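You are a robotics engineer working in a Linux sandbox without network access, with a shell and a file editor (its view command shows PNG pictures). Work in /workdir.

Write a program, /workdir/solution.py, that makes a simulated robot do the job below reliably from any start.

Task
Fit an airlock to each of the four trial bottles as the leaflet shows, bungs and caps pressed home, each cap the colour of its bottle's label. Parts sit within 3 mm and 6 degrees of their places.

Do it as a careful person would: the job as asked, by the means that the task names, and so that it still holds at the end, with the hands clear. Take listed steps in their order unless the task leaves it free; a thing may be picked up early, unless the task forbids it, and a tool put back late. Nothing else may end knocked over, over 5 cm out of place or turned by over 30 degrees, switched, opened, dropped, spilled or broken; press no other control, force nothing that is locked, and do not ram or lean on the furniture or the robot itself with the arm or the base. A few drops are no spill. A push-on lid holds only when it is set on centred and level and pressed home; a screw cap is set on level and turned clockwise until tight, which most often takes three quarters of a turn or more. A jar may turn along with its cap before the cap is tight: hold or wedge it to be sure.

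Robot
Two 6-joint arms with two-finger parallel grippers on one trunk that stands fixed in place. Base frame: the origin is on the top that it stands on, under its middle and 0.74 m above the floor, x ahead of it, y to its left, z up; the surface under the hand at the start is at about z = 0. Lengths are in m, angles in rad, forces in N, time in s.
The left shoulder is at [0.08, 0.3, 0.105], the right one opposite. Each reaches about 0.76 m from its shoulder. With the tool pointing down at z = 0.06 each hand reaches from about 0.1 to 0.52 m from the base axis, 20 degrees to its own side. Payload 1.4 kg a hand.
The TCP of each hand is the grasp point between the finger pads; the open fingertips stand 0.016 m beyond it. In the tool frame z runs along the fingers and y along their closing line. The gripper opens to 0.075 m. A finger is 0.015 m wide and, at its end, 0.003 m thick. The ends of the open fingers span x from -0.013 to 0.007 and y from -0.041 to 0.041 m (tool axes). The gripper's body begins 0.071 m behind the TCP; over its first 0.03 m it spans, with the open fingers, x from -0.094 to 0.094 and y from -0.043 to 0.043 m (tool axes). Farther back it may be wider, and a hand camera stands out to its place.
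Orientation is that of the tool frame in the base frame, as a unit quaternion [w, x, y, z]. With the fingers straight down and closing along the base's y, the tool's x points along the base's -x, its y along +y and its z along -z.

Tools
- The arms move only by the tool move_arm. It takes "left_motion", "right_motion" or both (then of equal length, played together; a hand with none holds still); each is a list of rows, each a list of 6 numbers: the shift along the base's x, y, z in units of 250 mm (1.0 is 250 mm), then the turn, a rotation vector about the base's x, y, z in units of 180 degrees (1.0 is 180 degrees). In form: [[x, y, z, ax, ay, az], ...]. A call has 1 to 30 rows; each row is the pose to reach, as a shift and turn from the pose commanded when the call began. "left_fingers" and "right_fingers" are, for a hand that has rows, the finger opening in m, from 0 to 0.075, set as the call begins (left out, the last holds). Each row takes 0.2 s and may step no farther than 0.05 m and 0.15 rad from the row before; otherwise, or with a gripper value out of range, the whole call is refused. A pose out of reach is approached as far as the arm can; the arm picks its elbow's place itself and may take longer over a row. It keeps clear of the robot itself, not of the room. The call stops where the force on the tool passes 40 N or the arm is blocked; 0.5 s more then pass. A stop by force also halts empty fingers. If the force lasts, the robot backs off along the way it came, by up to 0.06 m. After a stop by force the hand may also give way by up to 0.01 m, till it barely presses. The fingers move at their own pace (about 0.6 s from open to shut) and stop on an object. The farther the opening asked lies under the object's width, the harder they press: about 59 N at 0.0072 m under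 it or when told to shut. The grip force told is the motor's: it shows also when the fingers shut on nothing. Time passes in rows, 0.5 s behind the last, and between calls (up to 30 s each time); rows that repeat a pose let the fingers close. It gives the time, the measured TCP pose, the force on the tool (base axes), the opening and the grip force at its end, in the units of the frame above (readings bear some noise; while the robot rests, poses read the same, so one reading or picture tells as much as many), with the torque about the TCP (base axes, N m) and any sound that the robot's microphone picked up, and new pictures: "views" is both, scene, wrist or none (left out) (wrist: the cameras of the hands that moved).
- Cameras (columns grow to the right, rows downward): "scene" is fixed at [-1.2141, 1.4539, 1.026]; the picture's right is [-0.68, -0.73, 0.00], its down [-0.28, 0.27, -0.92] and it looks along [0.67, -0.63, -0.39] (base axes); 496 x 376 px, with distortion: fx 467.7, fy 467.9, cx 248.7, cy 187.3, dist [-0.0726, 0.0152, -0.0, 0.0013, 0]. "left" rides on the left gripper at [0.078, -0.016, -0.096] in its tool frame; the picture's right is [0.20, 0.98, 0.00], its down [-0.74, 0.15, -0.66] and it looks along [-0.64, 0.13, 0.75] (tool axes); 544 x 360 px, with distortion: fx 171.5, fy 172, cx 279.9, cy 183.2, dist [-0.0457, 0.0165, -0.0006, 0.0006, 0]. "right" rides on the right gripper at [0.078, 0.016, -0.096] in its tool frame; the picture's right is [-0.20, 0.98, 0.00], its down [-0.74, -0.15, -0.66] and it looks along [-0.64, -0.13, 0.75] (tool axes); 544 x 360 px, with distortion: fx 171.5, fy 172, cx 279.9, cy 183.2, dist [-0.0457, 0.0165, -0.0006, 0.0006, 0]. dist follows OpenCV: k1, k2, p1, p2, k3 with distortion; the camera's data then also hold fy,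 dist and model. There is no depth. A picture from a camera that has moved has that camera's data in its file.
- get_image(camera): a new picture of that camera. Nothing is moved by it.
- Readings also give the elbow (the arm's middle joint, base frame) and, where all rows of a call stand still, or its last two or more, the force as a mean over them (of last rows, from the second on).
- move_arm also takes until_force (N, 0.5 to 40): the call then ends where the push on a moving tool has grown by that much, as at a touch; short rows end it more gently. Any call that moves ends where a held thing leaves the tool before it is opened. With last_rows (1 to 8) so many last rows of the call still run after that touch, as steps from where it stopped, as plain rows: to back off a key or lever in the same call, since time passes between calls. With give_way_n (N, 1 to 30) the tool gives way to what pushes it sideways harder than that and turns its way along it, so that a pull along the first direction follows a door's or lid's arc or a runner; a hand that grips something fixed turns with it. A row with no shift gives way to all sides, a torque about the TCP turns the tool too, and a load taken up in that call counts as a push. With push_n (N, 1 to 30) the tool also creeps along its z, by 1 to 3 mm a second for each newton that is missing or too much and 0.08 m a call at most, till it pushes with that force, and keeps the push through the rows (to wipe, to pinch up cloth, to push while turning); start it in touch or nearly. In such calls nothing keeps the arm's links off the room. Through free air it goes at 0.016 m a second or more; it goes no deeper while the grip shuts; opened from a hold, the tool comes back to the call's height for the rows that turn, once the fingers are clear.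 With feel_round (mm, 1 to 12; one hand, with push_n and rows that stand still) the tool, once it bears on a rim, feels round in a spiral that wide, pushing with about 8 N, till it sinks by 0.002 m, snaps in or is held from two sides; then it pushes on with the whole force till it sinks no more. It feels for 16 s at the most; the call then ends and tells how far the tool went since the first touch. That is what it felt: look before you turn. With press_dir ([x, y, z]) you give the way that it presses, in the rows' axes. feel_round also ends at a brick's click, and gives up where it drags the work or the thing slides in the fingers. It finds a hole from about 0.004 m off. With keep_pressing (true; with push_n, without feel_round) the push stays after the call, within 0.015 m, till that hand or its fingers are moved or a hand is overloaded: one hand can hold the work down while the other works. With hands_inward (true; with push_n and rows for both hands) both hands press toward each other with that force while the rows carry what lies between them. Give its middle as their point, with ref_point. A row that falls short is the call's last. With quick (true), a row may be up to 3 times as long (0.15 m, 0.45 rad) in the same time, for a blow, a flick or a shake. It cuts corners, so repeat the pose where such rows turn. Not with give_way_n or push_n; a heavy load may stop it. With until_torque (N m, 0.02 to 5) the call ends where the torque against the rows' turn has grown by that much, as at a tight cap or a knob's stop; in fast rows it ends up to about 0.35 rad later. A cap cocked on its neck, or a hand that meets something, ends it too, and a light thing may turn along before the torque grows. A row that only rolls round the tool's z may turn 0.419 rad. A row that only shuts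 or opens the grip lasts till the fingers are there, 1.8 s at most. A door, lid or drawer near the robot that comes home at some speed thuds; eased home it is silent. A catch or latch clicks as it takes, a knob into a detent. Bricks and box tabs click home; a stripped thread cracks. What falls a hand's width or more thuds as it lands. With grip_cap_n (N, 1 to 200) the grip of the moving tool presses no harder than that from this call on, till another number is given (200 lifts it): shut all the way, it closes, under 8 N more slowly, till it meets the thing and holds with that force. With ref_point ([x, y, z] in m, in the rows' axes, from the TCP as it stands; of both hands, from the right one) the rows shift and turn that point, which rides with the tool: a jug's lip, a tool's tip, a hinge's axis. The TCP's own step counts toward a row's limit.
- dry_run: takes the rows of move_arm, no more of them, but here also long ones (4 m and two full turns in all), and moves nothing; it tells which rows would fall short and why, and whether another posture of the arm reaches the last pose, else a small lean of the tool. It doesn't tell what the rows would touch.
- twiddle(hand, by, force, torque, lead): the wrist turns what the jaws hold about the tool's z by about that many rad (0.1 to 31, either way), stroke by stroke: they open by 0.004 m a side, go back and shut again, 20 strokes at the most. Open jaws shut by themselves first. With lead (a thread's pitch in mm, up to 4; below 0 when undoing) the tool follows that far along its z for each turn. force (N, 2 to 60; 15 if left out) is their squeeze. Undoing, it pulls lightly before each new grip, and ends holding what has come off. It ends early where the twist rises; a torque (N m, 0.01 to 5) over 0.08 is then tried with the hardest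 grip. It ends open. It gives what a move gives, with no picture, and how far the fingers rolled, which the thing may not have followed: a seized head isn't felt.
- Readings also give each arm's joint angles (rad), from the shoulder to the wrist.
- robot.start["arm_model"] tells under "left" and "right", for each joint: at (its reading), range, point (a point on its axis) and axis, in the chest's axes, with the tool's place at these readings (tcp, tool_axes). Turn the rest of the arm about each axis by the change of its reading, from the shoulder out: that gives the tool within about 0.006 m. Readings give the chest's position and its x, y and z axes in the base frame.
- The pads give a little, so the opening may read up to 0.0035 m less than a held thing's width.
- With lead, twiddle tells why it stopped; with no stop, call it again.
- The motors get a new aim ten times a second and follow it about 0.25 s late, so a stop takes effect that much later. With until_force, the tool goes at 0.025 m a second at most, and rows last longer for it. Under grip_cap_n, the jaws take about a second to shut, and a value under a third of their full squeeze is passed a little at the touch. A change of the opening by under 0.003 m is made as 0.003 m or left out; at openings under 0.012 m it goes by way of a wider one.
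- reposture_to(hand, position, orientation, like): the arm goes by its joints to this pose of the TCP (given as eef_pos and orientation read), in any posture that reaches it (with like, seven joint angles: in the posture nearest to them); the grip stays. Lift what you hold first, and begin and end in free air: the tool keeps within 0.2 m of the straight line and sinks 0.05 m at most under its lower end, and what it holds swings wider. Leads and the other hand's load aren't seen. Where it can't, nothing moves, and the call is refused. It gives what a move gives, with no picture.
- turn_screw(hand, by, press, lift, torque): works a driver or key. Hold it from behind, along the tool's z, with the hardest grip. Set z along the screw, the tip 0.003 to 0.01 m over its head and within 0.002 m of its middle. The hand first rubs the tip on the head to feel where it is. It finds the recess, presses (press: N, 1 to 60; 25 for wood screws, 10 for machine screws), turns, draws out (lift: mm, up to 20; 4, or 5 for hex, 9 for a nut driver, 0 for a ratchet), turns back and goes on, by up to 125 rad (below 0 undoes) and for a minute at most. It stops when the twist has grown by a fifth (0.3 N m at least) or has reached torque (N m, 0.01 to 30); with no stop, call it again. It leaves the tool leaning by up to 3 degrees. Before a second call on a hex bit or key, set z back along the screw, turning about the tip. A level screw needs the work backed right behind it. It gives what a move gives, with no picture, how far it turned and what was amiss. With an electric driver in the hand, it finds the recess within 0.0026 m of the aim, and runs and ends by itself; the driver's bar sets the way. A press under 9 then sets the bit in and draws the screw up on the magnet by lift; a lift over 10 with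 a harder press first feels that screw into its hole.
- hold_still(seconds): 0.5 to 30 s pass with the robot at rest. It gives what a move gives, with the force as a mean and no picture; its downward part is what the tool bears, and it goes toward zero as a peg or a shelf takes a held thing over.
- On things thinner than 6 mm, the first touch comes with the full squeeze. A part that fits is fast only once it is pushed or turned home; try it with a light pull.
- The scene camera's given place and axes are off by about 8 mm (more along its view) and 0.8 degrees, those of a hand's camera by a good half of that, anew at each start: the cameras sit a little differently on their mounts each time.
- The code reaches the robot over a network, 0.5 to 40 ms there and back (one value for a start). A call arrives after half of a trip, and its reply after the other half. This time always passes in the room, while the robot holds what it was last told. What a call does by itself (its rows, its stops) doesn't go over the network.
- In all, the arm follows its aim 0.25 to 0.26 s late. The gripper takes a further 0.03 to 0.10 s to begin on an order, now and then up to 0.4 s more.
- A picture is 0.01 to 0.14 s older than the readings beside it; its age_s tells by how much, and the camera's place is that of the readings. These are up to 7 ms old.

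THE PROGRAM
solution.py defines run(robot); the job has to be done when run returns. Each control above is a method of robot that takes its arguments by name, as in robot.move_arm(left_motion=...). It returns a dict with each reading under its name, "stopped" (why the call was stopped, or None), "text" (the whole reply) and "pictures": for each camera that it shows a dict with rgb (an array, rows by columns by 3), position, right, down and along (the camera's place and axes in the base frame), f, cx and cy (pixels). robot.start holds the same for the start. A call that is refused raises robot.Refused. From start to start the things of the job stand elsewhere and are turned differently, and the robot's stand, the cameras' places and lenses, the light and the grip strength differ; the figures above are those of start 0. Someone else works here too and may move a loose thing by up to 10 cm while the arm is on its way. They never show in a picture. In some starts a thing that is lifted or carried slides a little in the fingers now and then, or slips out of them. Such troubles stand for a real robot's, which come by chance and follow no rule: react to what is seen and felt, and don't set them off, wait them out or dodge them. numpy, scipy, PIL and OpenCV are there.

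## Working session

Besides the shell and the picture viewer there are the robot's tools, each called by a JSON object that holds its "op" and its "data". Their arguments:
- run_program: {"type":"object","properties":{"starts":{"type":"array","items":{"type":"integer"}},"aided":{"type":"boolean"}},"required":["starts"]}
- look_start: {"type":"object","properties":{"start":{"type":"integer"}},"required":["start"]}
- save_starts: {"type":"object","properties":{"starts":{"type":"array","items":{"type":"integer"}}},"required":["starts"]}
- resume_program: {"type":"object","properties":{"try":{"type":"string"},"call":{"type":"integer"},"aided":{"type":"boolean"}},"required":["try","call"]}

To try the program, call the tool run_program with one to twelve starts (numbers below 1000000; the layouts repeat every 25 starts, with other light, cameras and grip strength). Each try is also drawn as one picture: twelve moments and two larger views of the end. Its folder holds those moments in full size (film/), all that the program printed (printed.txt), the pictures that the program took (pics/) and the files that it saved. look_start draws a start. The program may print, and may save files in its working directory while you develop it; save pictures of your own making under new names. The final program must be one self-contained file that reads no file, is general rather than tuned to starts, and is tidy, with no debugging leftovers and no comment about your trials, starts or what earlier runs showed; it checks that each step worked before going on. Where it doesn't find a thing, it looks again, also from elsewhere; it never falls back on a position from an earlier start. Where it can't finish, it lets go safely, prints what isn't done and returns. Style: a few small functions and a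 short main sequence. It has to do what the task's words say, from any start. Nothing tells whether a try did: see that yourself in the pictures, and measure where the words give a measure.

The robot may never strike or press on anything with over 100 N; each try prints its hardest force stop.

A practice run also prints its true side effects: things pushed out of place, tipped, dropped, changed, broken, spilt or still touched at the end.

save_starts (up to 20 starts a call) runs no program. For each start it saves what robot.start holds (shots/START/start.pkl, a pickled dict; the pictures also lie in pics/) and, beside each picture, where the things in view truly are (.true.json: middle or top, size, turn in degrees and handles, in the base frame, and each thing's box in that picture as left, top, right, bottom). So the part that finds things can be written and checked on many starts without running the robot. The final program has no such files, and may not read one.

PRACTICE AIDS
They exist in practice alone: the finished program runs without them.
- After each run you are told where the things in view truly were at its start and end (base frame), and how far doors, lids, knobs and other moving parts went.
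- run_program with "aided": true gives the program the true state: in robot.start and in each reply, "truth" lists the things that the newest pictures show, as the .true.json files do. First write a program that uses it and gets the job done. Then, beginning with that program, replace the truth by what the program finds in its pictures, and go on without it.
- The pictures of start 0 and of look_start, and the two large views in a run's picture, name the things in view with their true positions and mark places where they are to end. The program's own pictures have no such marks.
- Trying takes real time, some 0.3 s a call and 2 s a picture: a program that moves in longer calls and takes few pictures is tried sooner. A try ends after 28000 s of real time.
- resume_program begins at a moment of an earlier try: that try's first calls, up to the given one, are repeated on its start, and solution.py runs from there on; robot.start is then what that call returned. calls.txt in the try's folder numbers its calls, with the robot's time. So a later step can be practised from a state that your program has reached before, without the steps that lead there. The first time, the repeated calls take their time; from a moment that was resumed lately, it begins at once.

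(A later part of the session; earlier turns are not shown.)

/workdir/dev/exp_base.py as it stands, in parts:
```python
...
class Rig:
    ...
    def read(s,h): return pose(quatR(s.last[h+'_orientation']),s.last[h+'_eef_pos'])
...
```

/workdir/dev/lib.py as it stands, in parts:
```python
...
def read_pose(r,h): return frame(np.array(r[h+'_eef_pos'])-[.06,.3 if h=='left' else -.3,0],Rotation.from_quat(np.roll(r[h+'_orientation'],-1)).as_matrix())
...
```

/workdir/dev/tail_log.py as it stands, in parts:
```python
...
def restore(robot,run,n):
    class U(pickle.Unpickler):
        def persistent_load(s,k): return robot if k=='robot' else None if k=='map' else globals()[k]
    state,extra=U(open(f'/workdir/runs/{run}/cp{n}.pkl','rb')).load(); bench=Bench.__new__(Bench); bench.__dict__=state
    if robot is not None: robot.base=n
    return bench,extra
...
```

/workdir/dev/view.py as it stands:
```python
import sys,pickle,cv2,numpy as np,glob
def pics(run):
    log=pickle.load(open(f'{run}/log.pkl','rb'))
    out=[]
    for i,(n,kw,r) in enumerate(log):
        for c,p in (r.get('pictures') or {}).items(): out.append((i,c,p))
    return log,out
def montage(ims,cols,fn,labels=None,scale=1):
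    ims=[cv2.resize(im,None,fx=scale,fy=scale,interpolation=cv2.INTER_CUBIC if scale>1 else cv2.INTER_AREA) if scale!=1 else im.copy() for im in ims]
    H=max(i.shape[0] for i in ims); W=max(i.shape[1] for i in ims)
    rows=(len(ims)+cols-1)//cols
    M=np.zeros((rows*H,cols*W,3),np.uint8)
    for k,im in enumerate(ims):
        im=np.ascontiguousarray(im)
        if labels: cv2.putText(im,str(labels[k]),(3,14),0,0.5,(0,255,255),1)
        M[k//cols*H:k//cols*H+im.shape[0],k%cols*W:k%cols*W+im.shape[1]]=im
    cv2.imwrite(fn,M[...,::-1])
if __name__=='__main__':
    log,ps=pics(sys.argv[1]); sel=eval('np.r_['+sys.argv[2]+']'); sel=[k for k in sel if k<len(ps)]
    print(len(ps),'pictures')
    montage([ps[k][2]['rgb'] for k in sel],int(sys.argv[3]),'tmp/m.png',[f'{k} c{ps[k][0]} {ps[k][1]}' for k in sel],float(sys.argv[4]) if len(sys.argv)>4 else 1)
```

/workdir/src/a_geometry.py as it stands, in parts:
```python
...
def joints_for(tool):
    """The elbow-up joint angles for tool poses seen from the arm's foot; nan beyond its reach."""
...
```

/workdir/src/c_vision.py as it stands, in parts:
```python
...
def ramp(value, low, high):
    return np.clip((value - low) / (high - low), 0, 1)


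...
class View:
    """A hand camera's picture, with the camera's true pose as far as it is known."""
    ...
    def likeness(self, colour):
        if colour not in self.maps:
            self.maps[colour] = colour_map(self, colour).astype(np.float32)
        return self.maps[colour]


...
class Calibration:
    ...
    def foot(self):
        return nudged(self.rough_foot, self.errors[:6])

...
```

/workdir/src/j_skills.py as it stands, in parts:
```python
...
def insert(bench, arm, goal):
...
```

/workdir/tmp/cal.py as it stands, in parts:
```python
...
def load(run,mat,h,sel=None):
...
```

```bash
cd /workdir && python3 - <<'P'
import pickle,numpy as np
log=pickle.load(open('runs/020_start116/log.pkl','rb'))
last={}
for i,(n,kw,r) in enumerate(log):
    for t in r.get('truth',[]) or []:
        if 'rack' in t['name'] or ('body' in t['name'] and t['centre'][2]>.15) or 'bottle' in t['name']:
            key=t['name']+str(round(t['centre'][1]/.04)) if 'rack' not in t['name'] else t['name']
            v=(tuple(t['centre']),t.get('tilt'),t.get('yaw'))
            if ('body' in t['name'] or 'rack' in t['name']) and (key not in last or np.abs(np.array(last[key][0])-v[0]).max()>.0015) and i>170 and i<1000: print(i,n,t['name'],v)
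            if key not in last or np.abs(np.array(last[key][0])-v[0]).max()>.0015: last[key]=v
P
```

```text
184 move_arm airlock body ((0.398, 0.071, 0.328), 2, 78.0)
185 move_arm airlock body ((0.298, 0.013, 0.226), 0, 69.0)
188 move_arm airlock body ((0.296, 0.013, 0.213), 1, 68.0)
189 move_arm airlock body ((0.296, 0.012, 0.21), 1, 68.0)
193 move_arm airlock body ((0.295, 0.012, 0.203), 2, 68.0)
194 move_arm airlock body ((0.296, 0.009, 0.201), 3, 67.0)
195 move_arm airlock body ((0.296, 0.012, 0.223), 1, 68.0)
198 move_arm airlock body ((0.296, 0.013, 0.214), 1, 68.0)
199 move_arm airlock body ((0.297, 0.013, 0.211), 0, 68.0)
200 move_arm airlock body ((0.296, 0.013, 0.205), 3, 69.0)
201 move_arm airlock body ((0.295, 0.01, 0.204), 2, 67.0)
202 move_arm airlock body ((0.297, 0.013, 0.212), 1, 68.0)
203 move_arm airlock body ((0.297, 0.012, 0.209), 1, 68.0)
205 move_arm airlock body ((0.298, 0.012, 0.211), 1, 68.0)
206 move_arm airlock body ((0.298, 0.013, 0.207), 3, 68.0)
207 move_arm airlock body ((0.297, 0.009, 0.204), 3, 67.0)
208 move_arm airlock body ((0.295, 0.014, 0.21), 2, 68.0)
210 move_arm airlock body ((0.294, 0.011, 0.21), 1, 68.0)
212 move_arm airlock body ((0.294, 0.013, 0.21), 1, 68.0)
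213 move_arm airlock body ((0.295, 0.012, 0.203), 3, 68.0)
214 move_arm airlock body ((0.295, 0.011, 0.206), 2, 67.0)
215 move_arm airlock body ((0.295, 0.012, 0.211), 1, 67.0)
216 move_arm airlock body ((0.296, 0.01, 0.21), 1, 68.0)
220 move_arm airlock body ((0.296, 0.011, 0.196), 1, 67.0)
221 move_arm airlock body ((0.296, 0.01, 0.181), 1, 67.0)
249 move_arm airlock body ((0.346, 0.122, 0.287), 33, 132.0)
251 move_arm airlock body ((0.294, 0.092, 0.227), 2, 112.0)
256 move_arm airlock body ((0.295, 0.092, 0.209), 1, 112.0)
257 move_arm airlock body ((0.295, 0.091, 0.206), 1, 112.0)
258 move_arm airlock body ((0.295, 0.091, 0.209), 0, 112.0)
261 move_arm airlock body ((0.295, 0.091, 0.204), 2, 112.0)
263 move_arm airlock body ((0.296, 0.092, 0.219), 1, 112.0)
267 move_arm airlock body ((0.295, 0.093, 0.212), 1, 112.0)
268 move_arm airlock body ((0.295, 0.092, 0.21), 1, 112.0)
269 move_arm airlock body ((0.295, 0.092, 0.212), 1, 112.0)
270 move_arm airlock body ((0.295, 0.092, 0.209), 1, 112.0)
271 move_arm airlock body ((0.295, 0.09, 0.191), 1, 113.0)
272 move_arm airlock body ((0.295, 0.09, 0.181), 1, 113.0)
301 move_arm airlock body ((0.266, 0.373, 0.204), 120, -47.0)
302 move_arm airlock body ((0.291, 0.227, 0.248), 32, 136.0)
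303 move_arm airlock body ((0.283, 0.194, 0.256), 18, 124.0)
304 move_arm airlock body ((0.294, 0.171, 0.229), 2, 121.0)
308 move_arm airlock body ((0.296, 0.171, 0.209), 1, 121.0)
311 move_arm airlock body ((0.295, 0.171, 0.204), 2, 121.0)
312 move_arm airlock body ((0.297, 0.173, 0.208), 3, 121.0)
313 move_arm airlock body ((0.297, 0.173, 0.221), 2, 121.0)
317 move_arm airlock body ((0.297, 0.171, 0.213), 1, 121.0)
318 move_arm airlock body ((0.297, 0.171, 0.21), 1, 122.0)
320 move_arm airlock body ((0.295, 0.17, 0.204), 1, 121.0)
321 move_arm airlock body ((0.298, 0.171, 0.203), 4, 122.0)
322 move_arm airlock body ((0.298, 0.17, 0.215), 1, 121.0)
323 move_arm airlock body ((0.298, 0.17, 0.212), 1, 121.0)
325 move_arm airlock body ((0.296, 0.171, 0.206), 1, 121.0)
326 move_arm airlock body ((0.299, 0.171, 0.205), 4, 121.0)
327 move_arm airlock body ((0.295, 0.173, 0.21), 4, 122.0)
328 move_arm airlock body ((0.295, 0.171, 0.203), 2, 122.0)
329 move_arm airlock body ((0.293, 0.01, 0.182), 1, 70.0)
329 move_arm airlock body ((0.293, 0.09, 0.182), 1, 112.0)
329 move_arm airlock body ((0.293, -0.07, 0.182), 1, 109.0)
330 move_arm airlock body ((0.295, 0.01, 0.181), 0, 70.0)
330 move_arm airlock body ((0.295, 0.09, 0.181), 0, 112.0)
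330 move_arm airlock body ((0.296, 0.171, 0.216), 2, 121.0)
330 move_arm airlock body ((0.295, -0.07, 0.181), 0, 109.0)
331 move_arm airlock body ((0.297, 0.168, 0.212), 1, 121.0)
333 move_arm airlock body ((0.297, 0.17, 0.211), 1, 122.0)
335 move_arm airlock body ((0.296, 0.169, 0.206), 2, 121.0)
336 move_arm airlock body ((0.297, 0.169, 0.204), 3, 121.0)
337 move_arm airlock body ((0.296, 0.172, 0.211), 3, 122.0)
339 move_arm airlock body ((0.295, 0.171, 0.203), 2, 121.0)
340 move_arm airlock body ((0.296, 0.174, 0.209), 3, 121.0)
341 move_arm airlock body ((0.296, 0.172, 0.208), 2, 122.0)
342 move_arm airlock body ((0.296, 0.169, 0.21), 1, 122.0)
344 move_arm airlock body ((0.294, 0.17, 0.201), 1, 122.0)
345 move_arm airlock body ((0.295, 0.17, 0.181), 1, 121.0)
395 move_arm airlock body ((0.29, 0.011, 0.186), 3, 70.0)
395 move_arm airlock body ((0.291, 0.09, 0.182), 1, 112.0)
395 move_arm airlock body ((0.291, 0.17, 0.182), 1, 121.0)
395 move_arm airlock body ((0.291, -0.07, 0.182), 1, 109.0)
404 move_arm airlock body ((0.273, 0.013, 0.181), 0, 69.0)
404 move_arm airlock body ((0.281, 0.093, 0.181), 0, 107.0)
404 move_arm airlock body ((0.289, 0.172, 0.181), 0, 105.0)
404 move_arm airlock body ((0.265, -0.067, 0.181), 0, 98.0)
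490 move_arm airlock body ((0.283, 0.094, 0.181), 4, 142.0)
492 move_arm airlock body ((0.281, 0.092, 0.181), 2, 143.0)
497 move_arm airlock body ((0.283, 0.094, 0.181), 4, 141.0)
506 move_arm airlock body ((0.281, 0.093, 0.181), 0, 147.0)
536 move_arm airlock body ((0.283, 0.092, 0.181), 3, 147.0)
537 move_arm airlock body ((0.281, 0.093, 0.181), 0, 147.0)
554 move_arm airlock body ((0.283, 0.091, 0.181), 4, 147.0)
555 move_arm airlock body ((0.281, 0.093, 0.181), 0, 148.0)
561 move_arm airlock body ((0.282, 0.091, 0.181), 4, 148.0)
562 move_arm airlock body ((0.281, 0.093, 0.181), 0, 149.0)
566 move_arm airlock body ((0.282, 0.091, 0.181), 3, 150.0)
567 move_arm airlock body ((0.281, 0.093, 0.181), 1, 150.0)
572 move_arm airlock body ((0.283, 0.091, 0.181), 4, 150.0)
573 move_arm airlock body ((0.281, 0.092, 0.181), 0, 151.0)
584 move_arm airlock body ((0.283, 0.091, 0.181), 4, 154.0)
585 move_arm airlock body ((0.28, 0.093, 0.181), 1, 156.0)
590 move_arm airlock body ((0.282, 0.091, 0.181), 4, 156.0)
591 move_arm airlock body ((0.281, 0.093, 0.181), 1, 158.0)
595 move_arm airlock body ((0.283, 0.091, 0.181), 3, 158.0)
596 move_arm airlock body ((0.281, 0.093, 0.181), 1, 158.0)
599 move_arm airlock body ((0.283, 0.091, 0.181), 4, 159.0)
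600 move_arm airlock body ((0.281, 0.092, 0.181), 0, 160.0)
608 move_arm airlock body ((0.283, 0.091, 0.181), 4, 161.0)
609 move_arm airlock body ((0.281, 0.093, 0.181), 1, 160.0)
615 move_arm airlock body ((0.283, 0.091, 0.181), 3, 162.0)
616 move_arm airlock body ((0.281, 0.093, 0.181), 0, 162.0)
622 move_arm airlock body ((0.283, 0.092, 0.181), 3, 162.0)
623 move_arm airlock body ((0.281, 0.093, 0.181), 0, 161.0)
646 move_arm airlock body ((0.283, 0.092, 0.181), 3, 160.0)
647 move_arm airlock body ((0.281, 0.093, 0.181), 0, 161.0)
654 move_arm airlock body ((0.283, 0.092, 0.181), 3, 157.0)
655 move_arm airlock body ((0.281, 0.093, 0.181), 0, 157.0)
661 move_arm airlock body ((0.283, 0.092, 0.181), 3, 155.0)
662 move_arm airlock body ((0.281, 0.093, 0.181), 0, 155.0)
666 move_arm airlock body ((0.283, 0.092, 0.181), 3, 154.0)
667 move_arm airlock body ((0.281, 0.093, 0.181), 1, 155.0)
677 move_arm airlock body ((0.283, 0.091, 0.181), 3, 156.0)
678 move_arm airlock body ((0.281, 0.092, 0.181), 0, 157.0)
681 move_arm airlock body ((0.283, 0.091, 0.181), 4, 157.0)
682 move_arm airlock body ((0.281, 0.092, 0.181), 0, 158.0)
688 move_arm airlock body ((0.283, 0.091, 0.181), 4, 157.0)
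689 move_arm airlock body ((0.281, 0.092, 0.181), 0, 158.0)
696 move_arm airlock body ((0.283, 0.092, 0.181), 3, 157.0)
697 move_arm airlock body ((0.281, 0.092, 0.181), 1, 159.0)
701 move_arm airlock body ((0.283, 0.091, 0.181), 3, 158.0)
702 move_arm airlock body ((0.281, 0.093, 0.181), 0, 158.0)
707 move_arm airlock body ((0.283, 0.091, 0.181), 3, 158.0)
708 move_arm airlock body ((0.281, 0.092, 0.181), 1, 159.0)
718 move_arm airlock body ((0.283, 0.092, 0.181), 3, 159.0)
719 move_arm airlock body ((0.281, 0.092, 0.181), 0, 160.0)
723 move_arm airlock body ((0.283, 0.091, 0.181), 4, 160.0)
724 move_arm airlock body ((0.281, 0.092, 0.181), 1, 161.0)
730 move_arm airlock body ((0.283, 0.091, 0.181), 4, 160.0)
731 move_arm airlock body ((0.281, 0.092, 0.181), 0, 159.0)
754 move_arm airlock body ((0.283, 0.092, 0.181), 3, 156.0)
755 move_arm airlock body ((0.281, 0.093, 0.181), 0, 155.0)
765 move_arm airlock body ((0.283, 0.092, 0.181), 4, 151.0)
766 move_arm airlock body ((0.281, 0.093, 0.181), 0, 149.0)
771 move_arm airlock body ((0.283, 0.093, 0.181), 3, 145.0)
773 move_arm airlock body ((0.281, 0.093, 0.181), 0, 144.0)
777 move_arm airlock body ((0.283, 0.093, 0.181), 4, 140.0)
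780 move_arm airlock body ((0.281, 0.093, 0.181), 0, 139.0)
784 move_arm airlock body ((0.283, 0.092, 0.181), 4, 136.0)
786 move_arm airlock body ((0.281, 0.093, 0.181), 0, 135.0)
791 move_arm airlock body ((0.283, 0.093, 0.181), 3, 133.0)
795 move_arm airlock body ((0.281, 0.093, 0.181), 0, 132.0)
796 move_arm airlock body ((0.283, 0.092, 0.181), 4, 129.0)
800 move_arm airlock body ((0.281, 0.093, 0.181), 0, 128.0)
803 move_arm airlock body ((0.283, 0.092, 0.181), 3, 125.0)
804 move_arm airlock body ((0.281, 0.093, 0.181), 0, 123.0)
827 move_arm airlock body ((0.283, 0.092, 0.181), 3, 122.0)
828 move_arm airlock body ((0.281, 0.093, 0.181), 0, 122.0)
835 move_arm airlock body ((0.283, 0.092, 0.181), 3, 121.0)
836 move_arm airlock body ((0.281, 0.093, 0.181), 0, 121.0)
839 move_arm airlock body ((0.283, 0.092, 0.181), 3, 120.0)
840 move_arm airlock body ((0.281, 0.092, 0.181), 0, 122.0)
843 move_arm airlock body ((0.283, 0.091, 0.181), 3, 122.0)
844 move_arm airlock body ((0.281, 0.093, 0.181), 0, 124.0)
849 move_arm airlock body ((0.282, 0.091, 0.181), 3, 124.0)
850 move_arm airlock body ((0.28, 0.093, 0.181), 2, 126.0)
855 move_arm airlock body ((0.283, 0.091, 0.181), 3, 126.0)
856 move_arm airlock body ((0.281, 0.092, 0.181), 1, 128.0)
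865 move_arm airlock body ((0.283, 0.091, 0.181), 4, 128.0)
866 move_arm airlock body ((0.281, 0.092, 0.181), 1, 128.0)
875 move_arm airlock body ((0.283, 0.091, 0.181), 4, 129.0)
876 move_arm airlock body ((0.281, 0.092, 0.181), 1, 129.0)
880 move_arm airlock body ((0.283, 0.091, 0.181), 3, 129.0)
881 move_arm airlock body ((0.281, 0.092, 0.181), 0, 129.0)
885 move_arm airlock body ((0.283, 0.091, 0.181), 4, 129.0)
886 move_arm airlock body ((0.281, 0.092, 0.181), 1, 130.0)
898 move_arm airlock body ((0.283, 0.091, 0.181), 4, 129.0)
899 move_arm airlock body ((0.281, 0.092, 0.181), 0, 129.0)
907 move_arm airlock body ((0.283, 0.091, 0.181), 4, 130.0)
909 move_arm airlock body ((0.281, 0.093, 0.181), 0, 129.0)
934 move_arm airlock body ((0.283, 0.092, 0.181), 3, 126.0)
935 move_arm airlock body ((0.281, 0.092, 0.181), 0, 126.0)
946 move_arm airlock body ((0.283, 0.092, 0.181), 3, 124.0)
947 move_arm airlock body ((0.281, 0.092, 0.181), 0, 124.0)
951 move_arm airlock body ((0.283, 0.092, 0.181), 3, 123.0)
952 move_arm airlock body ((0.281, 0.092, 0.181), 1, 125.0)
958 move_arm airlock body ((0.283, 0.092, 0.181), 3, 123.0)
959 move_arm airlock body ((0.28, 0.093, 0.181), 1, 124.0)
964 move_arm airlock body ((0.283, 0.092, 0.181), 3, 122.0)
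965 move_arm airlock body ((0.281, 0.092, 0.181), 0, 123.0)
969 move_arm airlock body ((0.283, 0.092, 0.181), 3, 121.0)
970 move_arm airlock body ((0.281, 0.093, 0.181), 1, 123.0)
976 move_arm airlock body ((0.283, 0.091, 0.181), 4, 122.0)
977 move_arm airlock body ((0.281, 0.092, 0.181), 1, 123.0)
981 move_arm airlock body ((0.283, 0.092, 0.181), 3, 121.0)
982 move_arm airlock body ((0.281, 0.093, 0.181), 1, 122.0)
989 move_arm airlock body ((0.283, 0.092, 0.181), 3, 121.0)
990 move_arm airlock body ((0.281, 0.092, 0.181), 0, 122.0)
995 move_arm airlock body ((0.283, 0.092, 0.181), 3, 120.0)
996 move_arm airlock body ((0.281, 0.092, 0.181), 0, 121.0)
999 move_arm airlock body ((0.283, 0.092, 0.181), 3, 120.0)
```

```bash
cd /workdir && cat > tmp/calls.py <<'P'
import sys; sys.path.insert(0,'dev')
from lib import *
run,a,b=sys.argv[1],int(sys.argv[2]),int(sys.argv[3]); base=int(os.environ.get('BASE',0))
log=pickle.load(open(f'runs/{run}/log.pkl','rb'))
for i in range(a,b+1):
    n,kw,r=log[i-base]
    if n=='get_image': print(i,'img',kw['camera']); continue
    h='left' if 'left_motion' in kw else 'right'
    rows=np.array(kw[h+'_motion']); q=joints_for(read_pose(r,h))
    print(i,h,len(rows),(rows[-1]*[250,250,250,180,180,180]).round(0),{k:round(v,3) for k,v in kw.items() if 'motion' not in k} or '','->',(np.array(r[h+'_eef_pos'])*1000).round(0),'F',np.round(r[h+'_wrist_force']),'w %.1f'%(r[h+'_gripper_width']*1000),*(['q',q] if len(sys.argv)>4 else []),(r['stopped'] or '')[:70])
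P
python3 tmp/calls.py 020_start116 390 406
```

```text
390 left 5 [-1. -0.  0. -0. -0. -0.]  -> [292.   7. 268.] F [-0.  0.  0.] w 20.8 
391 left 6 [ -0.  -0. -17.  -0.   0.  -0.]  -> [292.   7. 252.] F [ 1. -2.  1.] w 20.8 
392 left 3 [-0. -0. -6. -0.  0. -0.]  -> [291.   7. 246.] F [ 3. -3.  3.] w 20.8 
393 left 3 [-0.  0. -0. -0. -0.  0.]  -> [292.   8. 246.] F [ 0. -1.  1.] w 20.8 
394 left 2 [0. 0. 0. 0. 0. 0.] {'left_fingers': 0.03} -> [292.   8. 246.] F [-0.  0.  1.] w 22.5 
395 left 6 [-27.  22.  19.  -0.   0.  -0.]  -> [283.  11. 252.] F [ 4. -6. -5.] w 22.5 
396 right 2 [0. 0. 0. 0. 0. 0.] {'right_fingers': 0.033} -> [265. -85. 281.] F [-1.  0.  1.] w 33.5 
397 right 11 [-42. -29. -96. -25. -30.  25.]  -> [ 224. -115.  187.] F [ 1. -1.  1.] w 33.5 
398 right 15 [  26.  -57. -107.  -33.  -35.   45.]  -> [ 249. -170.   82.] F [-0. -1.  2.] w 33.5 
399 img right
400 right 6 [  1.  -2. -38.   0.  -0.   0.]  -> [ 250. -174.   44.] F [-0. -1.  0.] w 33.5 
401 right 5 [-0.  2. -4.  0.  0. -0.]  -> [ 251. -172.   40.] F [0. 2. 1.] w 33.5 
402 right 7 [0. 0. 0. 0. 0. 0.] {'grip_cap_n': 12, 'right_fingers': 0.0} -> [ 249. -172.   38.] F [0. 1. 1.] w 21.0 
403 right 6 [ 0. -0. 40.  0.  0. -0.]  -> [ 249. -172.   75.] F [ 0. -0. -1.] w 20.8 
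404 left 4 [24. 41. 23.  1. -9. -3.]  -> [288.  62. 287.] F [ 0. -1. -0.] w 29.7 
405 left 20 [-68. 354. -18.  -4.   0.  67.]  -> [222. 425. 272.] F [ 2. -1.  0.] w 29.7 
406 right 11 [ 80.  29. 222.  -5. -22.   3.]  -> [ 329. -143.  300.] F [-0. -1. -1.] w 20.8 
```

```bash
cd /workdir && grep -v "view \|grab\|press\|slide\|hand 2" runs/020_start117/trace.txt | cut -c1-150 | awk '{k=$0; sub(/^c[0-9]+ t[0-9]+ /,"",k); if(k!=p) print; p=k}' | head -90
```

```text
c56 t92   end 1.33 [  85.5 -404.3   19. ] [-0. -0.  1.]
c56 t92   end 1.22 [ -95.9 -201.3   28. ] [-0. -0.  1.]
c56 t92   end 1.15 [-122.4 -361.3   28. ] [-0. -0.  1.]
c56 t92   end 1.08 [-107.7 -281.4   28. ] [-0. -0.  1.]
c56 t92   missing 22 []
c56 t92 labels ['red', 'yellow', 'green', 'blue']
c56 t92 plan left bung [-18.3 328.3  24.5] tilt 0 pitch 30 merit 0.98 goal
c59 t109   close True 0.78 err [-0.6  0.6 -0.5] tilt 0.0/0 true [-19. 328.  25.]
c80 t148 FIT bung True
c80 t148 plan left bung [157.5 315.4  24.6] tilt 4 pitch 30 merit 0.98 goal
c84 t155   close True 0.84 err [ 0.8  2.6 -0.4] tilt 8.1/0 true [158. 315.  25.]
c108 t192 FIT bung True
c108 t192 plan left bung [-181.5  190.6   15.3] tilt 72 pitch -50 merit 0.60 goal
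c112 t199   close True 0.77 err [ 0.1 -1.6  0.3] tilt 72.0/74 true [-182.  191.   15.]
c134 t242 FIT bung True
c134 t242 TROUBLE neither hand can get at the part
c156 t301 FIT bung False
c156 t301 plan left body [ 92.1 387.1  46. ] tilt 0 pitch 30 merit 0.98 goal
c161 t318   close True 0.40 err [0.5 1.4 0.1] tilt 0.1/0 true [ 91. 386.  46.]
c183 t358 FIT body True
c183 t358 plan left body [-136.6  360.4   25.9] tilt 90 pitch -70 merit 0.81 goal
c187 t369   close True 0.41 err [-0.4  2.6 -0.2] tilt 89.9/90 true [-138.  359.   26.]
c241 t463 FIT body True
c241 t463 plan left body [-82.5 270.8  26. ] tilt 90 pitch 100 merit 0.47 goal
c246 t479   close True 0.57 err [ 0.1  0.5 -0.2] tilt 89.7/90 true [-84. 269.  26.]
c302 t569 TROUBLE the body lies badly in the fingers
c310 t592 plan left body [80. 45. 26.] tilt 90 pitch 90 merit 0.77 goal
c314 t596   close True 0.60 err [-0.2 -1.7 -0.2] tilt 89.9/90 true [80. 42. 26.]
c365 t682 FIT body True
c365 t682 plan right cup [-107.7 -281.4   28. ] tilt 0 pitch 35 merit 0.96 goal
c369 t690   close True 0.77 err [1.  0.3 0. ] tilt 0.1/0 true [-108. -284.   28.]
c387 t726 FIT cup True
c387 t726 plan right cup [-122.4 -361.3   28. ] tilt 0 pitch 40 merit 0.94 goal
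c391 t734   close True 0.83 err [ 0.7 -1.3  0.1] tilt 0.1/0 true [-122. -364.   28.]
c411 t780 FIT cup True
c411 t780 plan right cup [  85.5 -404.3   19. ] tilt 0 pitch 45 merit 0.92 goal
c415 t787   close True 0.46 err [2.7 5.5 0. ] tilt 0.1/0 true [  85. -405.   19.]
c440 t832 FIT cup True
c440 t832 plan right blue [ -25.2 -347.9   16.5] tilt 0 pitch 35 merit 0.94 goal
c444 t840   close True 0.85 err [ 1.2 -0.7 -0.4] tilt 0.2/0 true [ -24. -350.   17.]
c464 t874 FIT blue True
c464 t874 TROUBLE neither hand can get at the part
c486 t901 FIT green False
c486 t901 TROUBLE neither hand can get at the part
c508 t929 FIT yellow False
```

```bash
cd /workdir && cat tmp/why.py; cat > tmp/w117.py <<'P'
import sys; sys.path.insert(0,'dev')
from lib import *
exec(open('dev/tail_log.py').read())
b,l=restore(None,'020_start117',134)
for p in b.loose: print(p.colour,p.place*1000,p.axis)
print([a.model.foot[:3,3]*1000 for a in b.arms])
P
python3 tmp/w117.py; grep -v "view \|grab\|press\|slide\|hand 2" runs/020_start118/trace.txt | cut -c1-190 | awk '{k=$0; sub(/^c[0-9]+ t[0-9]+ /,"",k); if(k!=p) print; p=k}' | head -60
```

```text
import sys; sys.path.insert(0,'dev')
from lib import *
for run,xy in ((109,(18,440)),(106,(142,319)),(114,(37,333)),(105,(-14,287)),(104,(182,-261))):
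    b=offline_bench(surveys(str(run))[0]); p=min(b.loose,key=lambda p:length(p.place[:2]*1000-xy))
    print(run,p.colour,p.place*1000,p.axis,'foot',b.arms[0].model.foot[:3,3]*1000,'leaf',b.fixtures[-1].place*1000)
    pit=np.degrees(np.meshgrid(PITCHES,p.kind.grips,[0,1])[0].ravel()).round()
    for name,obs in (('all',b.fixtures+[q for q in b.loose if q is not p]),('fix',b.fixtures),('table',[MAT,TABLE])):
        st=Stop(b,p.kind,p.pose,obs); e=st.ease.max((0,2)); print('  ',name,{int(k):round(float(e[pit==k].max()),2) for k in np.unique(pit) if e[pit==k].max()>0})
    obs=b.fixtures+[q for q in b.loose if q is not p]; sp=spare_poses(p.kind,p.place,obs)
    E=np.array([Stop(b,p.kind,q,obs).ease.max((0,2)) for q in sp]).max(0); print('   spare',np.unique((sp[:,:3,3]*20).round()*50,axis=0).tolist(),{int(k):round(float(E[pit==k].max()),2) for k in np.unique(pit) if E[pit==k].max()>0 and abs(k)>95})
green [ 155.7 -345.1   16.5] [ 0.  0. -1.]
bung [-188.6  276.3   15.3] [-1.   0.   0.3]
yellow [  21.7 -228.4   16.5] [ 0.  0. -1.]
body [-82.5 270.8  26. ] [ 0.7 -0.7  0. ]
cup [  85.5 -404.3   19. ] [-0. -0.  1.]
body [-136.6  360.4   25.9] [ 0.5 -0.8 -0. ]
cup [ -95.9 -201.3   28. ] [-0. -0.  1.]
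cup [-122.4 -361.3   28. ] [-0. -0.  1.]
red [-150.  -114.8   16.5] [ 0. -0.  1.]
blue [ -25.2 -347.9   16.5] [ 0. -0.  1.]
cup [-107.7 -281.4   28. ] [-0. -0.  1.]
body [229.6 269.8  16.8] [0.9 0.4 0. ]
body [ 92.1 387.1  46. ] [0. 0. 1.]
[array([-286.5,  248.7,   -6.1]), array([-297.5, -347.8,   -5. ])]
c56 t92   end 1.89 [ -42.8 -315.5   28. ] [-0. -0.  1.]
c56 t92   end 1.45 [-101.  -358.1   28. ] [-0. -0.  1.]
c56 t92   end 0.03 [ -27.4 -403.6   10.7] [-0.1  1.   0. ]
c56 t92   end 0.86 [-157.3 -161.5   28. ] [-0.  0.  1.]
c56 t92   missing 22 ['body', 'body']
c56 t92 labels ['red', 'yellow', 'green', 'blue']
c60 t114   missing 2 ['body']
c63 t120   missing 3 ['body']
c66 t127   missing 4 ['body']
c68 t131   missing 5 ['body']
c70 t137   missing 6 ['body']
c72 t143   missing 7 ['body']
c75 t151   missing 8 ['body']
c78 t158   missing 9 ['body']
c80 t164   missing 10 ['body']
c82 t169   missing 11 []
c82 t169 plan left bung [ 65.9 376.   24.5] tilt 0 pitch 40 merit 0.94 goal
c86 t177   close True 0.81 err [ 0.4  1.8 -0.5] tilt 0.1/0 true [ 66. 376.  25.]
c107 t220 TROUBLE the left arm was held up (stopped in row 5 (left hand): the arm was blocked (hand on something outside); the commanded pose is now the measured one)
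c114 t231 plan right bung [ 65.  -15.   24.5] tilt 0 pitch 30 merit 0.98 goal
c120 t250   close True 0.84 err [ 1.   0.6 -0.5] tilt 0.0/0 true [ 63. -13.  25.]
c141 t287 FIT bung True
c141 t287 plan left bung [-54.  347.6  24.5] tilt 0 pitch 30 merit 0.98 goal
c145 t296   close True 0.75 err [-0.6  1.  -0.5] tilt 0.1/0 true [-54. 347.  25.]
c167 t340 FIT bung True
c167 t340 plan left bung [-40.4 225.3  24.5] tilt 0 pitch 30 merit 0.97 goal
c171 t346   close True 0.76 err [ 0.5  1.1 -0.5] tilt 0.1/0 true [-40. 225.  25.]
c192 t383 FIT bung True
c192 t383 plan left bung [  8.3 262.9  24.5] tilt 0 pitch 30 merit 0.97 goal
c196 t390   close True 0.79 err [ 0.6  0.5 -0.5] tilt 0.0/0 true [  9. 263.  25.]
c216 t423 FIT bung True
c216 t423 plan left body [112.7 292.6  55. ] tilt 0 pitch 45 merit 0.93 goal
c220 t434 TROUBLE the body is not where it was seen
c226 t439   missing 2 ['body']
c228 t446   missing 3 ['body']
c230 t451   missing 4 ['body']
c231 t456 TROUBLE the left arm was held up (it fell short)
c237 t464   missing 2 ['body']
c239 t470   missing 3 ['body']
c242 t476   missing 4 ['body']
c244 t482   missing 5 ['body']
c246 t489   missing 6 ['body']
c249 t496   missing 7 []
c249 t496 plan left body [-107.8  278.1   26. ] tilt 90 pitch 80 merit 0.80 goal
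c253 t504   close True 0.64 err [0.2 1.  0. ] tilt 89.8/90 true [-108.  278.   26.]
c274 t547 FIT body True
c274 t547 plan left body [141.3 351.2  25.9] tilt 90 pitch 100 merit 0.71 goal
c278 t561 TROUBLE the left arm was held up (it fell short)
c278 t561 TROUBLE the left arm cannot reach that far
c278 t561 FIT body False
c278 t561 plan left body [141.3 351.2  25.9] tilt 90 pitch 100 merit 0.71 goal
c281 t566 TROUBLE the left arm was held up (it fell short)
c281 t566 TROUBLE the left arm cannot reach that far
c281 t566 FIT body False
c281 t566 plan right body [ -53.2 -351.3   26. ] tilt 90 pitch -80 merit 0.67 goal
c285 t575 TROUBLE the body is not where it was seen
c285 t575 TROUBLE the left arm cannot reach that far
c285 t575 FIT body False
c285 t575 plan right cup [ -42.8 -315.5   28. ] tilt 0 pitch 35 merit 0.96 goal
c289 t585   close True 0.80 err [ 1.3 -0.4 -0. ] tilt 0.1/0 true [ -42. -316.   28.]
```

```bash
cd /workdir && python3 tmp/calls.py 020_start118 103 108; python3 tmp/calls.py 020_start118 229 233 q;  python3 tmp/calls.py 020_start118 274 281 q; grep "c9[0-9] \|c10[0-9] " runs/020_start118/trace.txt | cut -c1-150; cat runs/020_start118/printed.txt | tail -3 | cut -c1-200
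```

```text
103 left 7 [-15.  34. -65.  13.   6.   1.]  -> [ 294. -170.  166.] F [-1.  2. 10.] w 31.8 
104 left 5 [ -9.  20. -27.   7.   3.   0.]  -> [ 293. -169.  165.] F [-1. -1. 16.] w 31.8 
105 left 5 [-10.  21. -24.   7.   3.   0.]  -> [ 293. -167.  160.] F [ 0.  1. 20.] w 31.8 
106 left 5 [-10.  23. -20.   7.   3.   0.]  -> [ 291. -168.  154.] F [-0.  1. 24.] w 31.8 
107 left 5 [-11.  23. -16.   7.   3.  -0.]  -> [ 294. -172.  168.] F [ 1. -1.  2.] w 31.8 stopped in row 5 (left hand): the arm was blocked (hand on something o
108 left 7 [ 0.  0. 40.  0. -0. -0.]  -> [ 292. -166.  195.] F [-2.  2. -2.] w 31.8 
229 left 16 [-202.  186.  -54.  -16.   40.    7.]  -> [201. 274.  88.] F [ 2. -1. -0.] w 45.9 q [0.31 0.04 2.16 1.41 0.54 0.49] 
230 img left
231 left 18 [-92. 129.  14.  14.  -2.  82.]  -> [136. 393. 101.] F [ 0.  0. -0.] w 45.9 q [ 1.43 -0.25  2.26  1.4   0.48  0.4 ] 
232 left 2 [-2. -4.  0. -0.  0. -0.]  -> [136. 393. 101.] F [0. 1. 0.] w 45.9 q [ 1.43 -0.25  2.26  1.4   0.48  0.4 ] 
233 right 2 [-3. -3.  2.  0.  0.  0.]  -> [237. -21. 215.] F [ 1.  0. -0.] w 41.5 q [ 0.93 -0.68  2.46  0.21  0.12  1.54] 
274 left 8 [-33.  12.  42.  -0.   0.  -0.]  -> [ 257. -157.  231.] F [ 0. -0. -0.] w 42.8 q [-1.45  0.27  1.65  0.04 -1.08 -0.32] 
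275 left 2 [0. 0. 0. 0. 0. 0.] {'left_fingers': 0.046} -> [ 257. -157.  231.] F [ 1.  1. -0.] w 45.7 q [-1.45  0.27  1.65  0.04 -1.08 -0.32] 
276 left 29 [-57. 380. 484. -54. -26.  -8.]  -> [199. 222. 720.] F [-0. -1. -0.] w 45.7 q [-1.42 -0.43  0.87  0.14 -0.83  0.11] 
277 left 30 [ -68.  217. -417.   58.   71.  -71.]  -> [ 77. 239. 558.] F [-1.  0.  2.] w 45.7 q [1.92 0.05 0.81 3.89 0.18 2.2 ] 
278 left 24 [ 371. -146. -231.   33.  -36.  -24.]  -> [ 98. 248. 538.] F [ 0.  0. -1.] w 45.7 q [1.65 0.02 0.9  3.79 0.41 2.22] 
279 left 2 [0. 0. 0. 0. 0. 0.] {'left_fingers': 0.046} -> [ 98. 248. 538.] F [-1.  0.  0.] w 45.7 q [1.65 0.03 0.9  3.79 0.41 2.22] 
280 left 30 [ 363.   97. -444.   86.   -3.  -41.]  -> [ 97. 249. 532.] F [-1.  0.  2.] w 45.7 q [1.62 0.02 0.92 3.76 0.41 2.22] 
281 left 7 [ 40. -51. -23.   1.  -7.  -2.]  -> [138. 200. 508.] F [-2.  0. -2.] w 45.7 q [ 1.04 -0.22  1.29  3.68  0.96  2.36] 
c92 t193   view right 0.77 [-135.6  -28.3   97.4] dq 2.7
c95 t199   hand 2 [-2.9 -0.  -0.7 -1.3] err [-0.8 -0.1  0.7] tilt 0.9/0 true [ -57. -120.  183.]
c102 t212   slide True [-0.5 -1.5  1.3]/1 [ 0.3 -1.9  1.2]/2
c107 t220 TROUBLE the left arm was held up (stopped in row 5 (left hand): the arm was blocked (hand on something outside); the commanded pose is now t
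<run_path>.Trouble: the left arm was held up (it fell short)

calls 299 time 605 cpu 70 fitted 5
```

View /workdir/runs/020_start118/film.png

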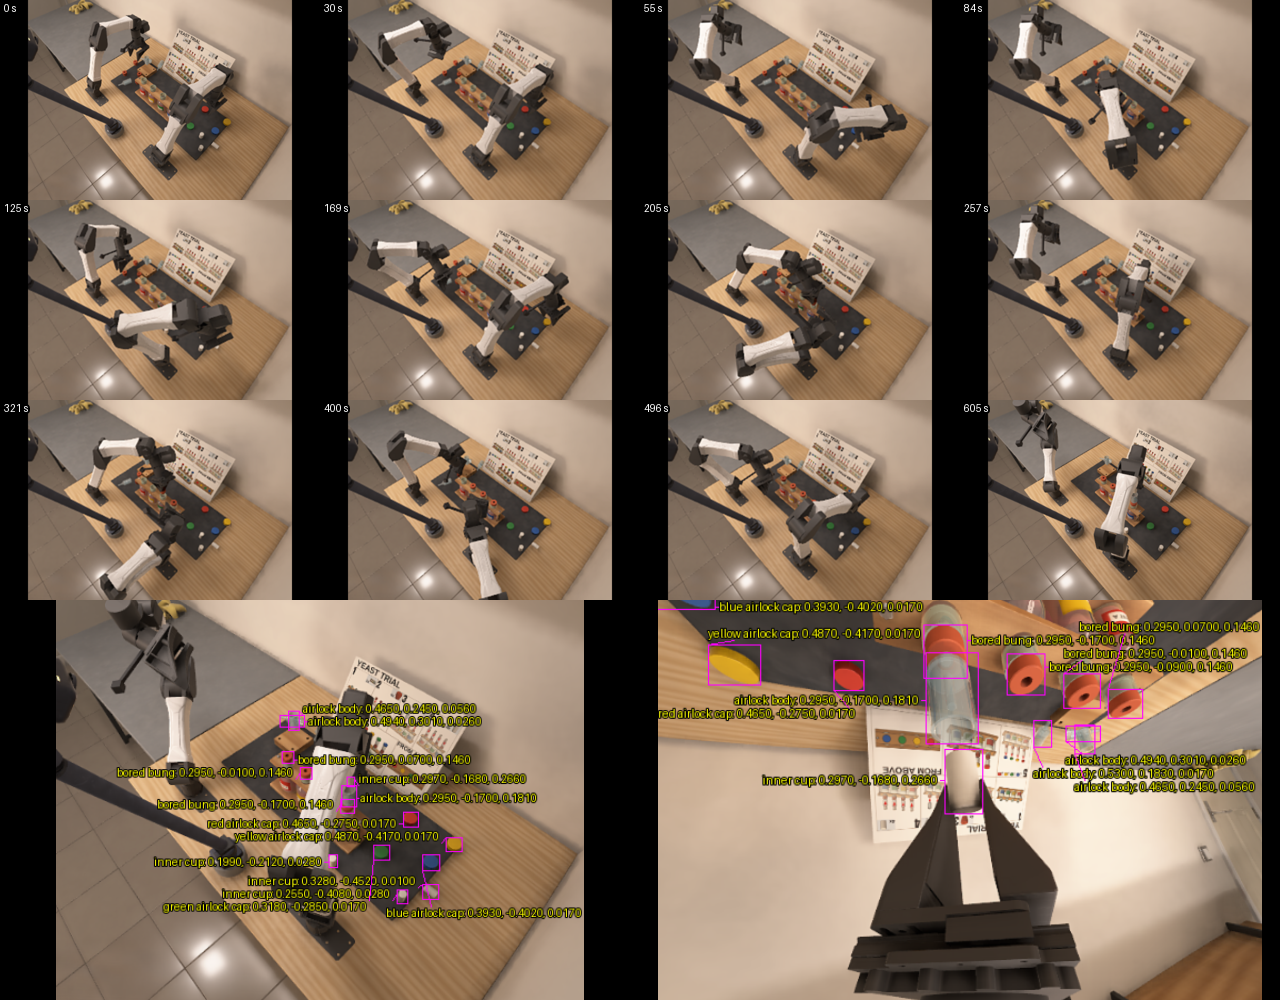

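```bash
cd /workdir && cat tmp/near.py; cat tmp/det.py; grep -h "press " runs/020_start*/trace.txt | grep -v "press True  0:\|press True  10:1[78]" | cut -c1-120 | head -50
```

```text
import sys; sys.path.insert(0,'dev')
from lib import *
ims=[]
for a in sys.argv[1:]:
    run,p,col=a.split(':'); p=np.array(eval(p))/1000; views=cached(surveys(run)[0])[0]; w=view_weights(views,p,Scene(FURNITURE))
    for i in np.argsort(-w)[:3]:
        v=views[i]; u=tuple(map(float,v.project(p))); ims.append(cv2.getRectSubPix(v.image,(130,100),u).clip(0,255).astype(np.uint8))
        ims.append((cv2.getRectSubPix(v.likeness(col),(130,100),u)[...,None]*[255,255,255]).astype(np.uint8))
montage(ims,6,'tmp/m.png',scale=2)
import os; os.environ['OMP_NUM_THREADS']=os.environ['OPENBLAS_NUM_THREADS']='1'
import sys; sys.path.insert(0,'dev')
from lib import *
from multiprocessing import Pool
def one(run):
    cv2.setNumThreads(1); views,P,M,_=cached(run); t=time.time(); fx=FURNITURE+[find_leaflet(views,Scene(FURNITURE))]
    F=find_parts(ALL_PARTS,views,fx,[]); W=list(ALL_PARTS); [W.remove((p.kind,p.colour)) for p in F]; F+=find_parts(W,views,fx,F); s=''; lo={}; used=[]
    pickle.dump([(p.kind.name,p.colour,p.pose) for p in F],open('cache/det'+run[-3:]+'.pkl','wb'))
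    for k,c,c0,tilt,yaw in P:
        f=[p for p in F if p.colour==c]; p=min(f,key=lambda p:length(p.place-c0)) if f else None
        if p is None or length(p.place-c0)>.02:
            q=Part(globals()[k.upper()],frame(c0),c); sc=refine(q,rough_poses(q.kind,c0),views,Scene(fx))
            s+=f' MISSED {c} {(c0*1000).round()} t{tilt} (local {sc:.2f} e{length(q.place-c0)*1000:.0f});'; continue
        used.append(p); tl=np.degrees(np.arccos(p.axis[2].clip(-1,1))); e=length(p.place-c0)*1000; lo[k]=min(lo.get(k,9),p.score)
        if e>3.5 or (abs(tl-tilt) if k in('bung','body') or FLIP else min(abs(tl-tilt),abs(180-tl-tilt)))>7: s+=f' {c} {(c0*1000).round()} e{e:.0f} t{tilt}/{tl:.0f};'
    s+=''.join(f' EXTRA {p.colour} {(p.place*1000).round()} {p.score:.2f};' for p in F if p not in used)
    return f'{run[-3:]} {time.time()-t:.0f}s leaf {fx[-1].place[1]*1000:.0f} min '+' '.join(f'{lo.get(k,0):.2f}' for k in('bung','body','cup','cap'))+s
FLIP=len(sys.argv)>2
if __name__=='__main__':
    for s in Pool(2).imap(one,surveys(sys.argv[1])): print(s,flush=True)
c78 t147   press True snap 10:145/12 15:142/17 0:146/-2
c109 t197   press True snap 10:146/10 15:143/15 0:147/1
c135 t241   press True snap 10:146/13 15:144/18 0:146/-0
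c179 t315   press True snap 10:144/10 15:141/17 0:145/1
c427 t808   press True snap 10:224/13 15:220/16 0:225/3
c460 t868   press True snap 10:221/12 0:223/3
c484 t920   press True snap 10:222/11 15:219/17 0:223/-1
c510 t976   press True snap 10:221/12 15:216/17 0:222/2
c78 t148   press True snap 10:144/10 15:142/12 0:145/-1
c101 t190   press True snap 10:144/10 15:142/15 0:145/-2
c125 t227   press True snap 10:145/11 15:142/16 0:145/-3
c148 t274   press True snap 10:146/11 15:144/15 0:146/-1
c78 t145   press True snap 10:144/11 15:142/15 0:146/-3
c106 t190   press True snap 10:145/10 15:144/17 0:146/-1
c132 t239   press True snap 10:145/12 15:142/18 0:147/2
c462 t871   press True snap 10:224/12 15:221/18 0:224/2
c139 t284   press True snap 10:144/10 15:143/16 20:138/20 25:132/24 10:145/12 15:143/16 0:145/-2
c165 t338   press True snap 10:145/11 15:142/15 0:146/-3
c190 t380   press True snap 10:145/10 15:143/15 0:146/-2
c214 t420   press True snap 10:145/12 15:144/16 0:146/-1
```

```bash
cd /workdir && python3 - <<'P'
import sys; sys.path.insert(0,'dev')
from view import *
log,ps=pics('runs/020_start118')
sel=[k for k,p in enumerate(ps) if p[0] in (220,226,253,285)]
sel=[3,4]+sel
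montage([ps[k][2]['rgb'] for k in sel],2,'tmp/m.png',[f'{k} c{ps[k][0]} {ps[k][1]}' for k in sel],1.2)
P
```

```text
(no output)
```

View /workdir/tmp/m.png

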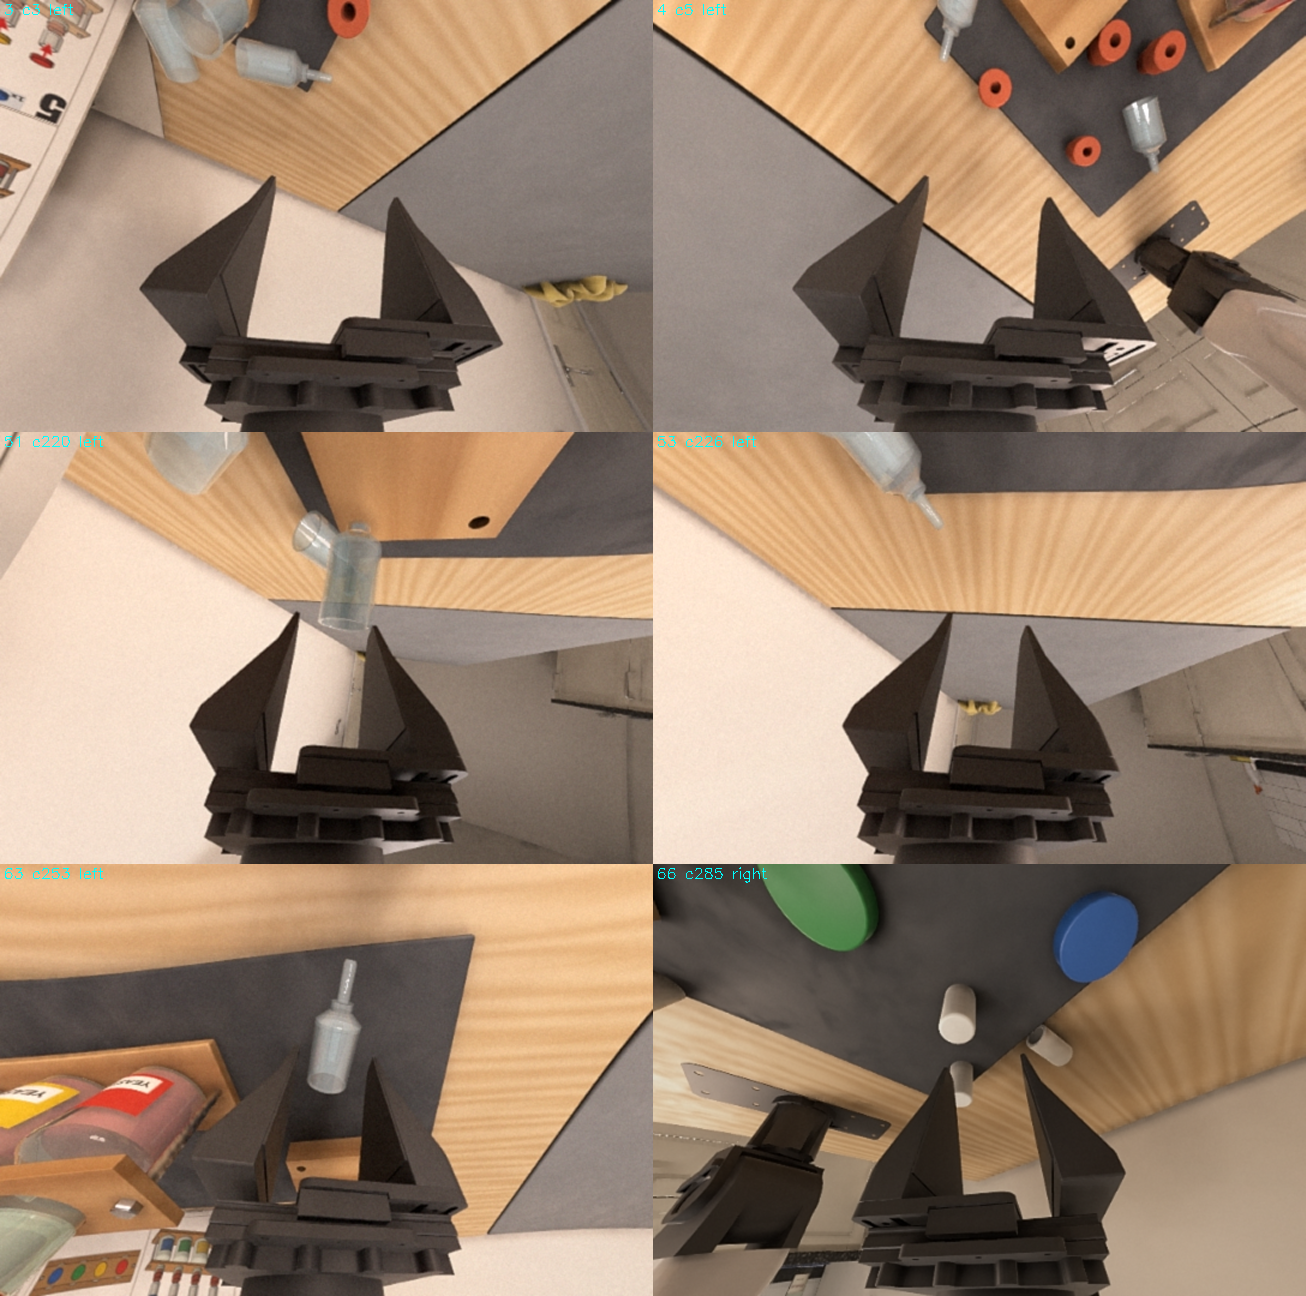

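```bash
cd /workdir && cat > tmp/lk.py <<'P'
import sys; sys.path.insert(0,'dev')
from lib import *
exec(open('dev/tail_log.py').read())
run=sys.argv[1]; b,l=restore(None,run,int(sys.argv[2])); log=pickle.load(open(f'runs/{run}/log.pkl','rb')); ims=[]
for c in eval(sys.argv[3]):
    cam=log[c][1]['camera']; a=b.arms[cam=='right']; v=View(log[c][2]['pictures'][cam],None,None,a.table_colour); print(a.table_colour)
    rel=(v.image+8)/(v.table_colour+8)
    ims+=[v.image[:220].astype(np.uint8),(v.likeness(sys.argv[4])[:220,:,None]*[255,255,255]).astype(np.uint8),(ramp(rel@[-3.15,2.63,1.11],0,2)[:220,:,None]*[255,255,255]).astype(np.uint8)]
montage(ims,3,'tmp/m.png',scale=.85)
P
python3 tmp/lk.py 020_start118 216 '[5,220,253,285]' body
```

```text
[191.3 157.6 118.9]
[191.3 157.6 118.9]
[191.3 157.6 118.9]
[174.6 136.8  95.5]
```

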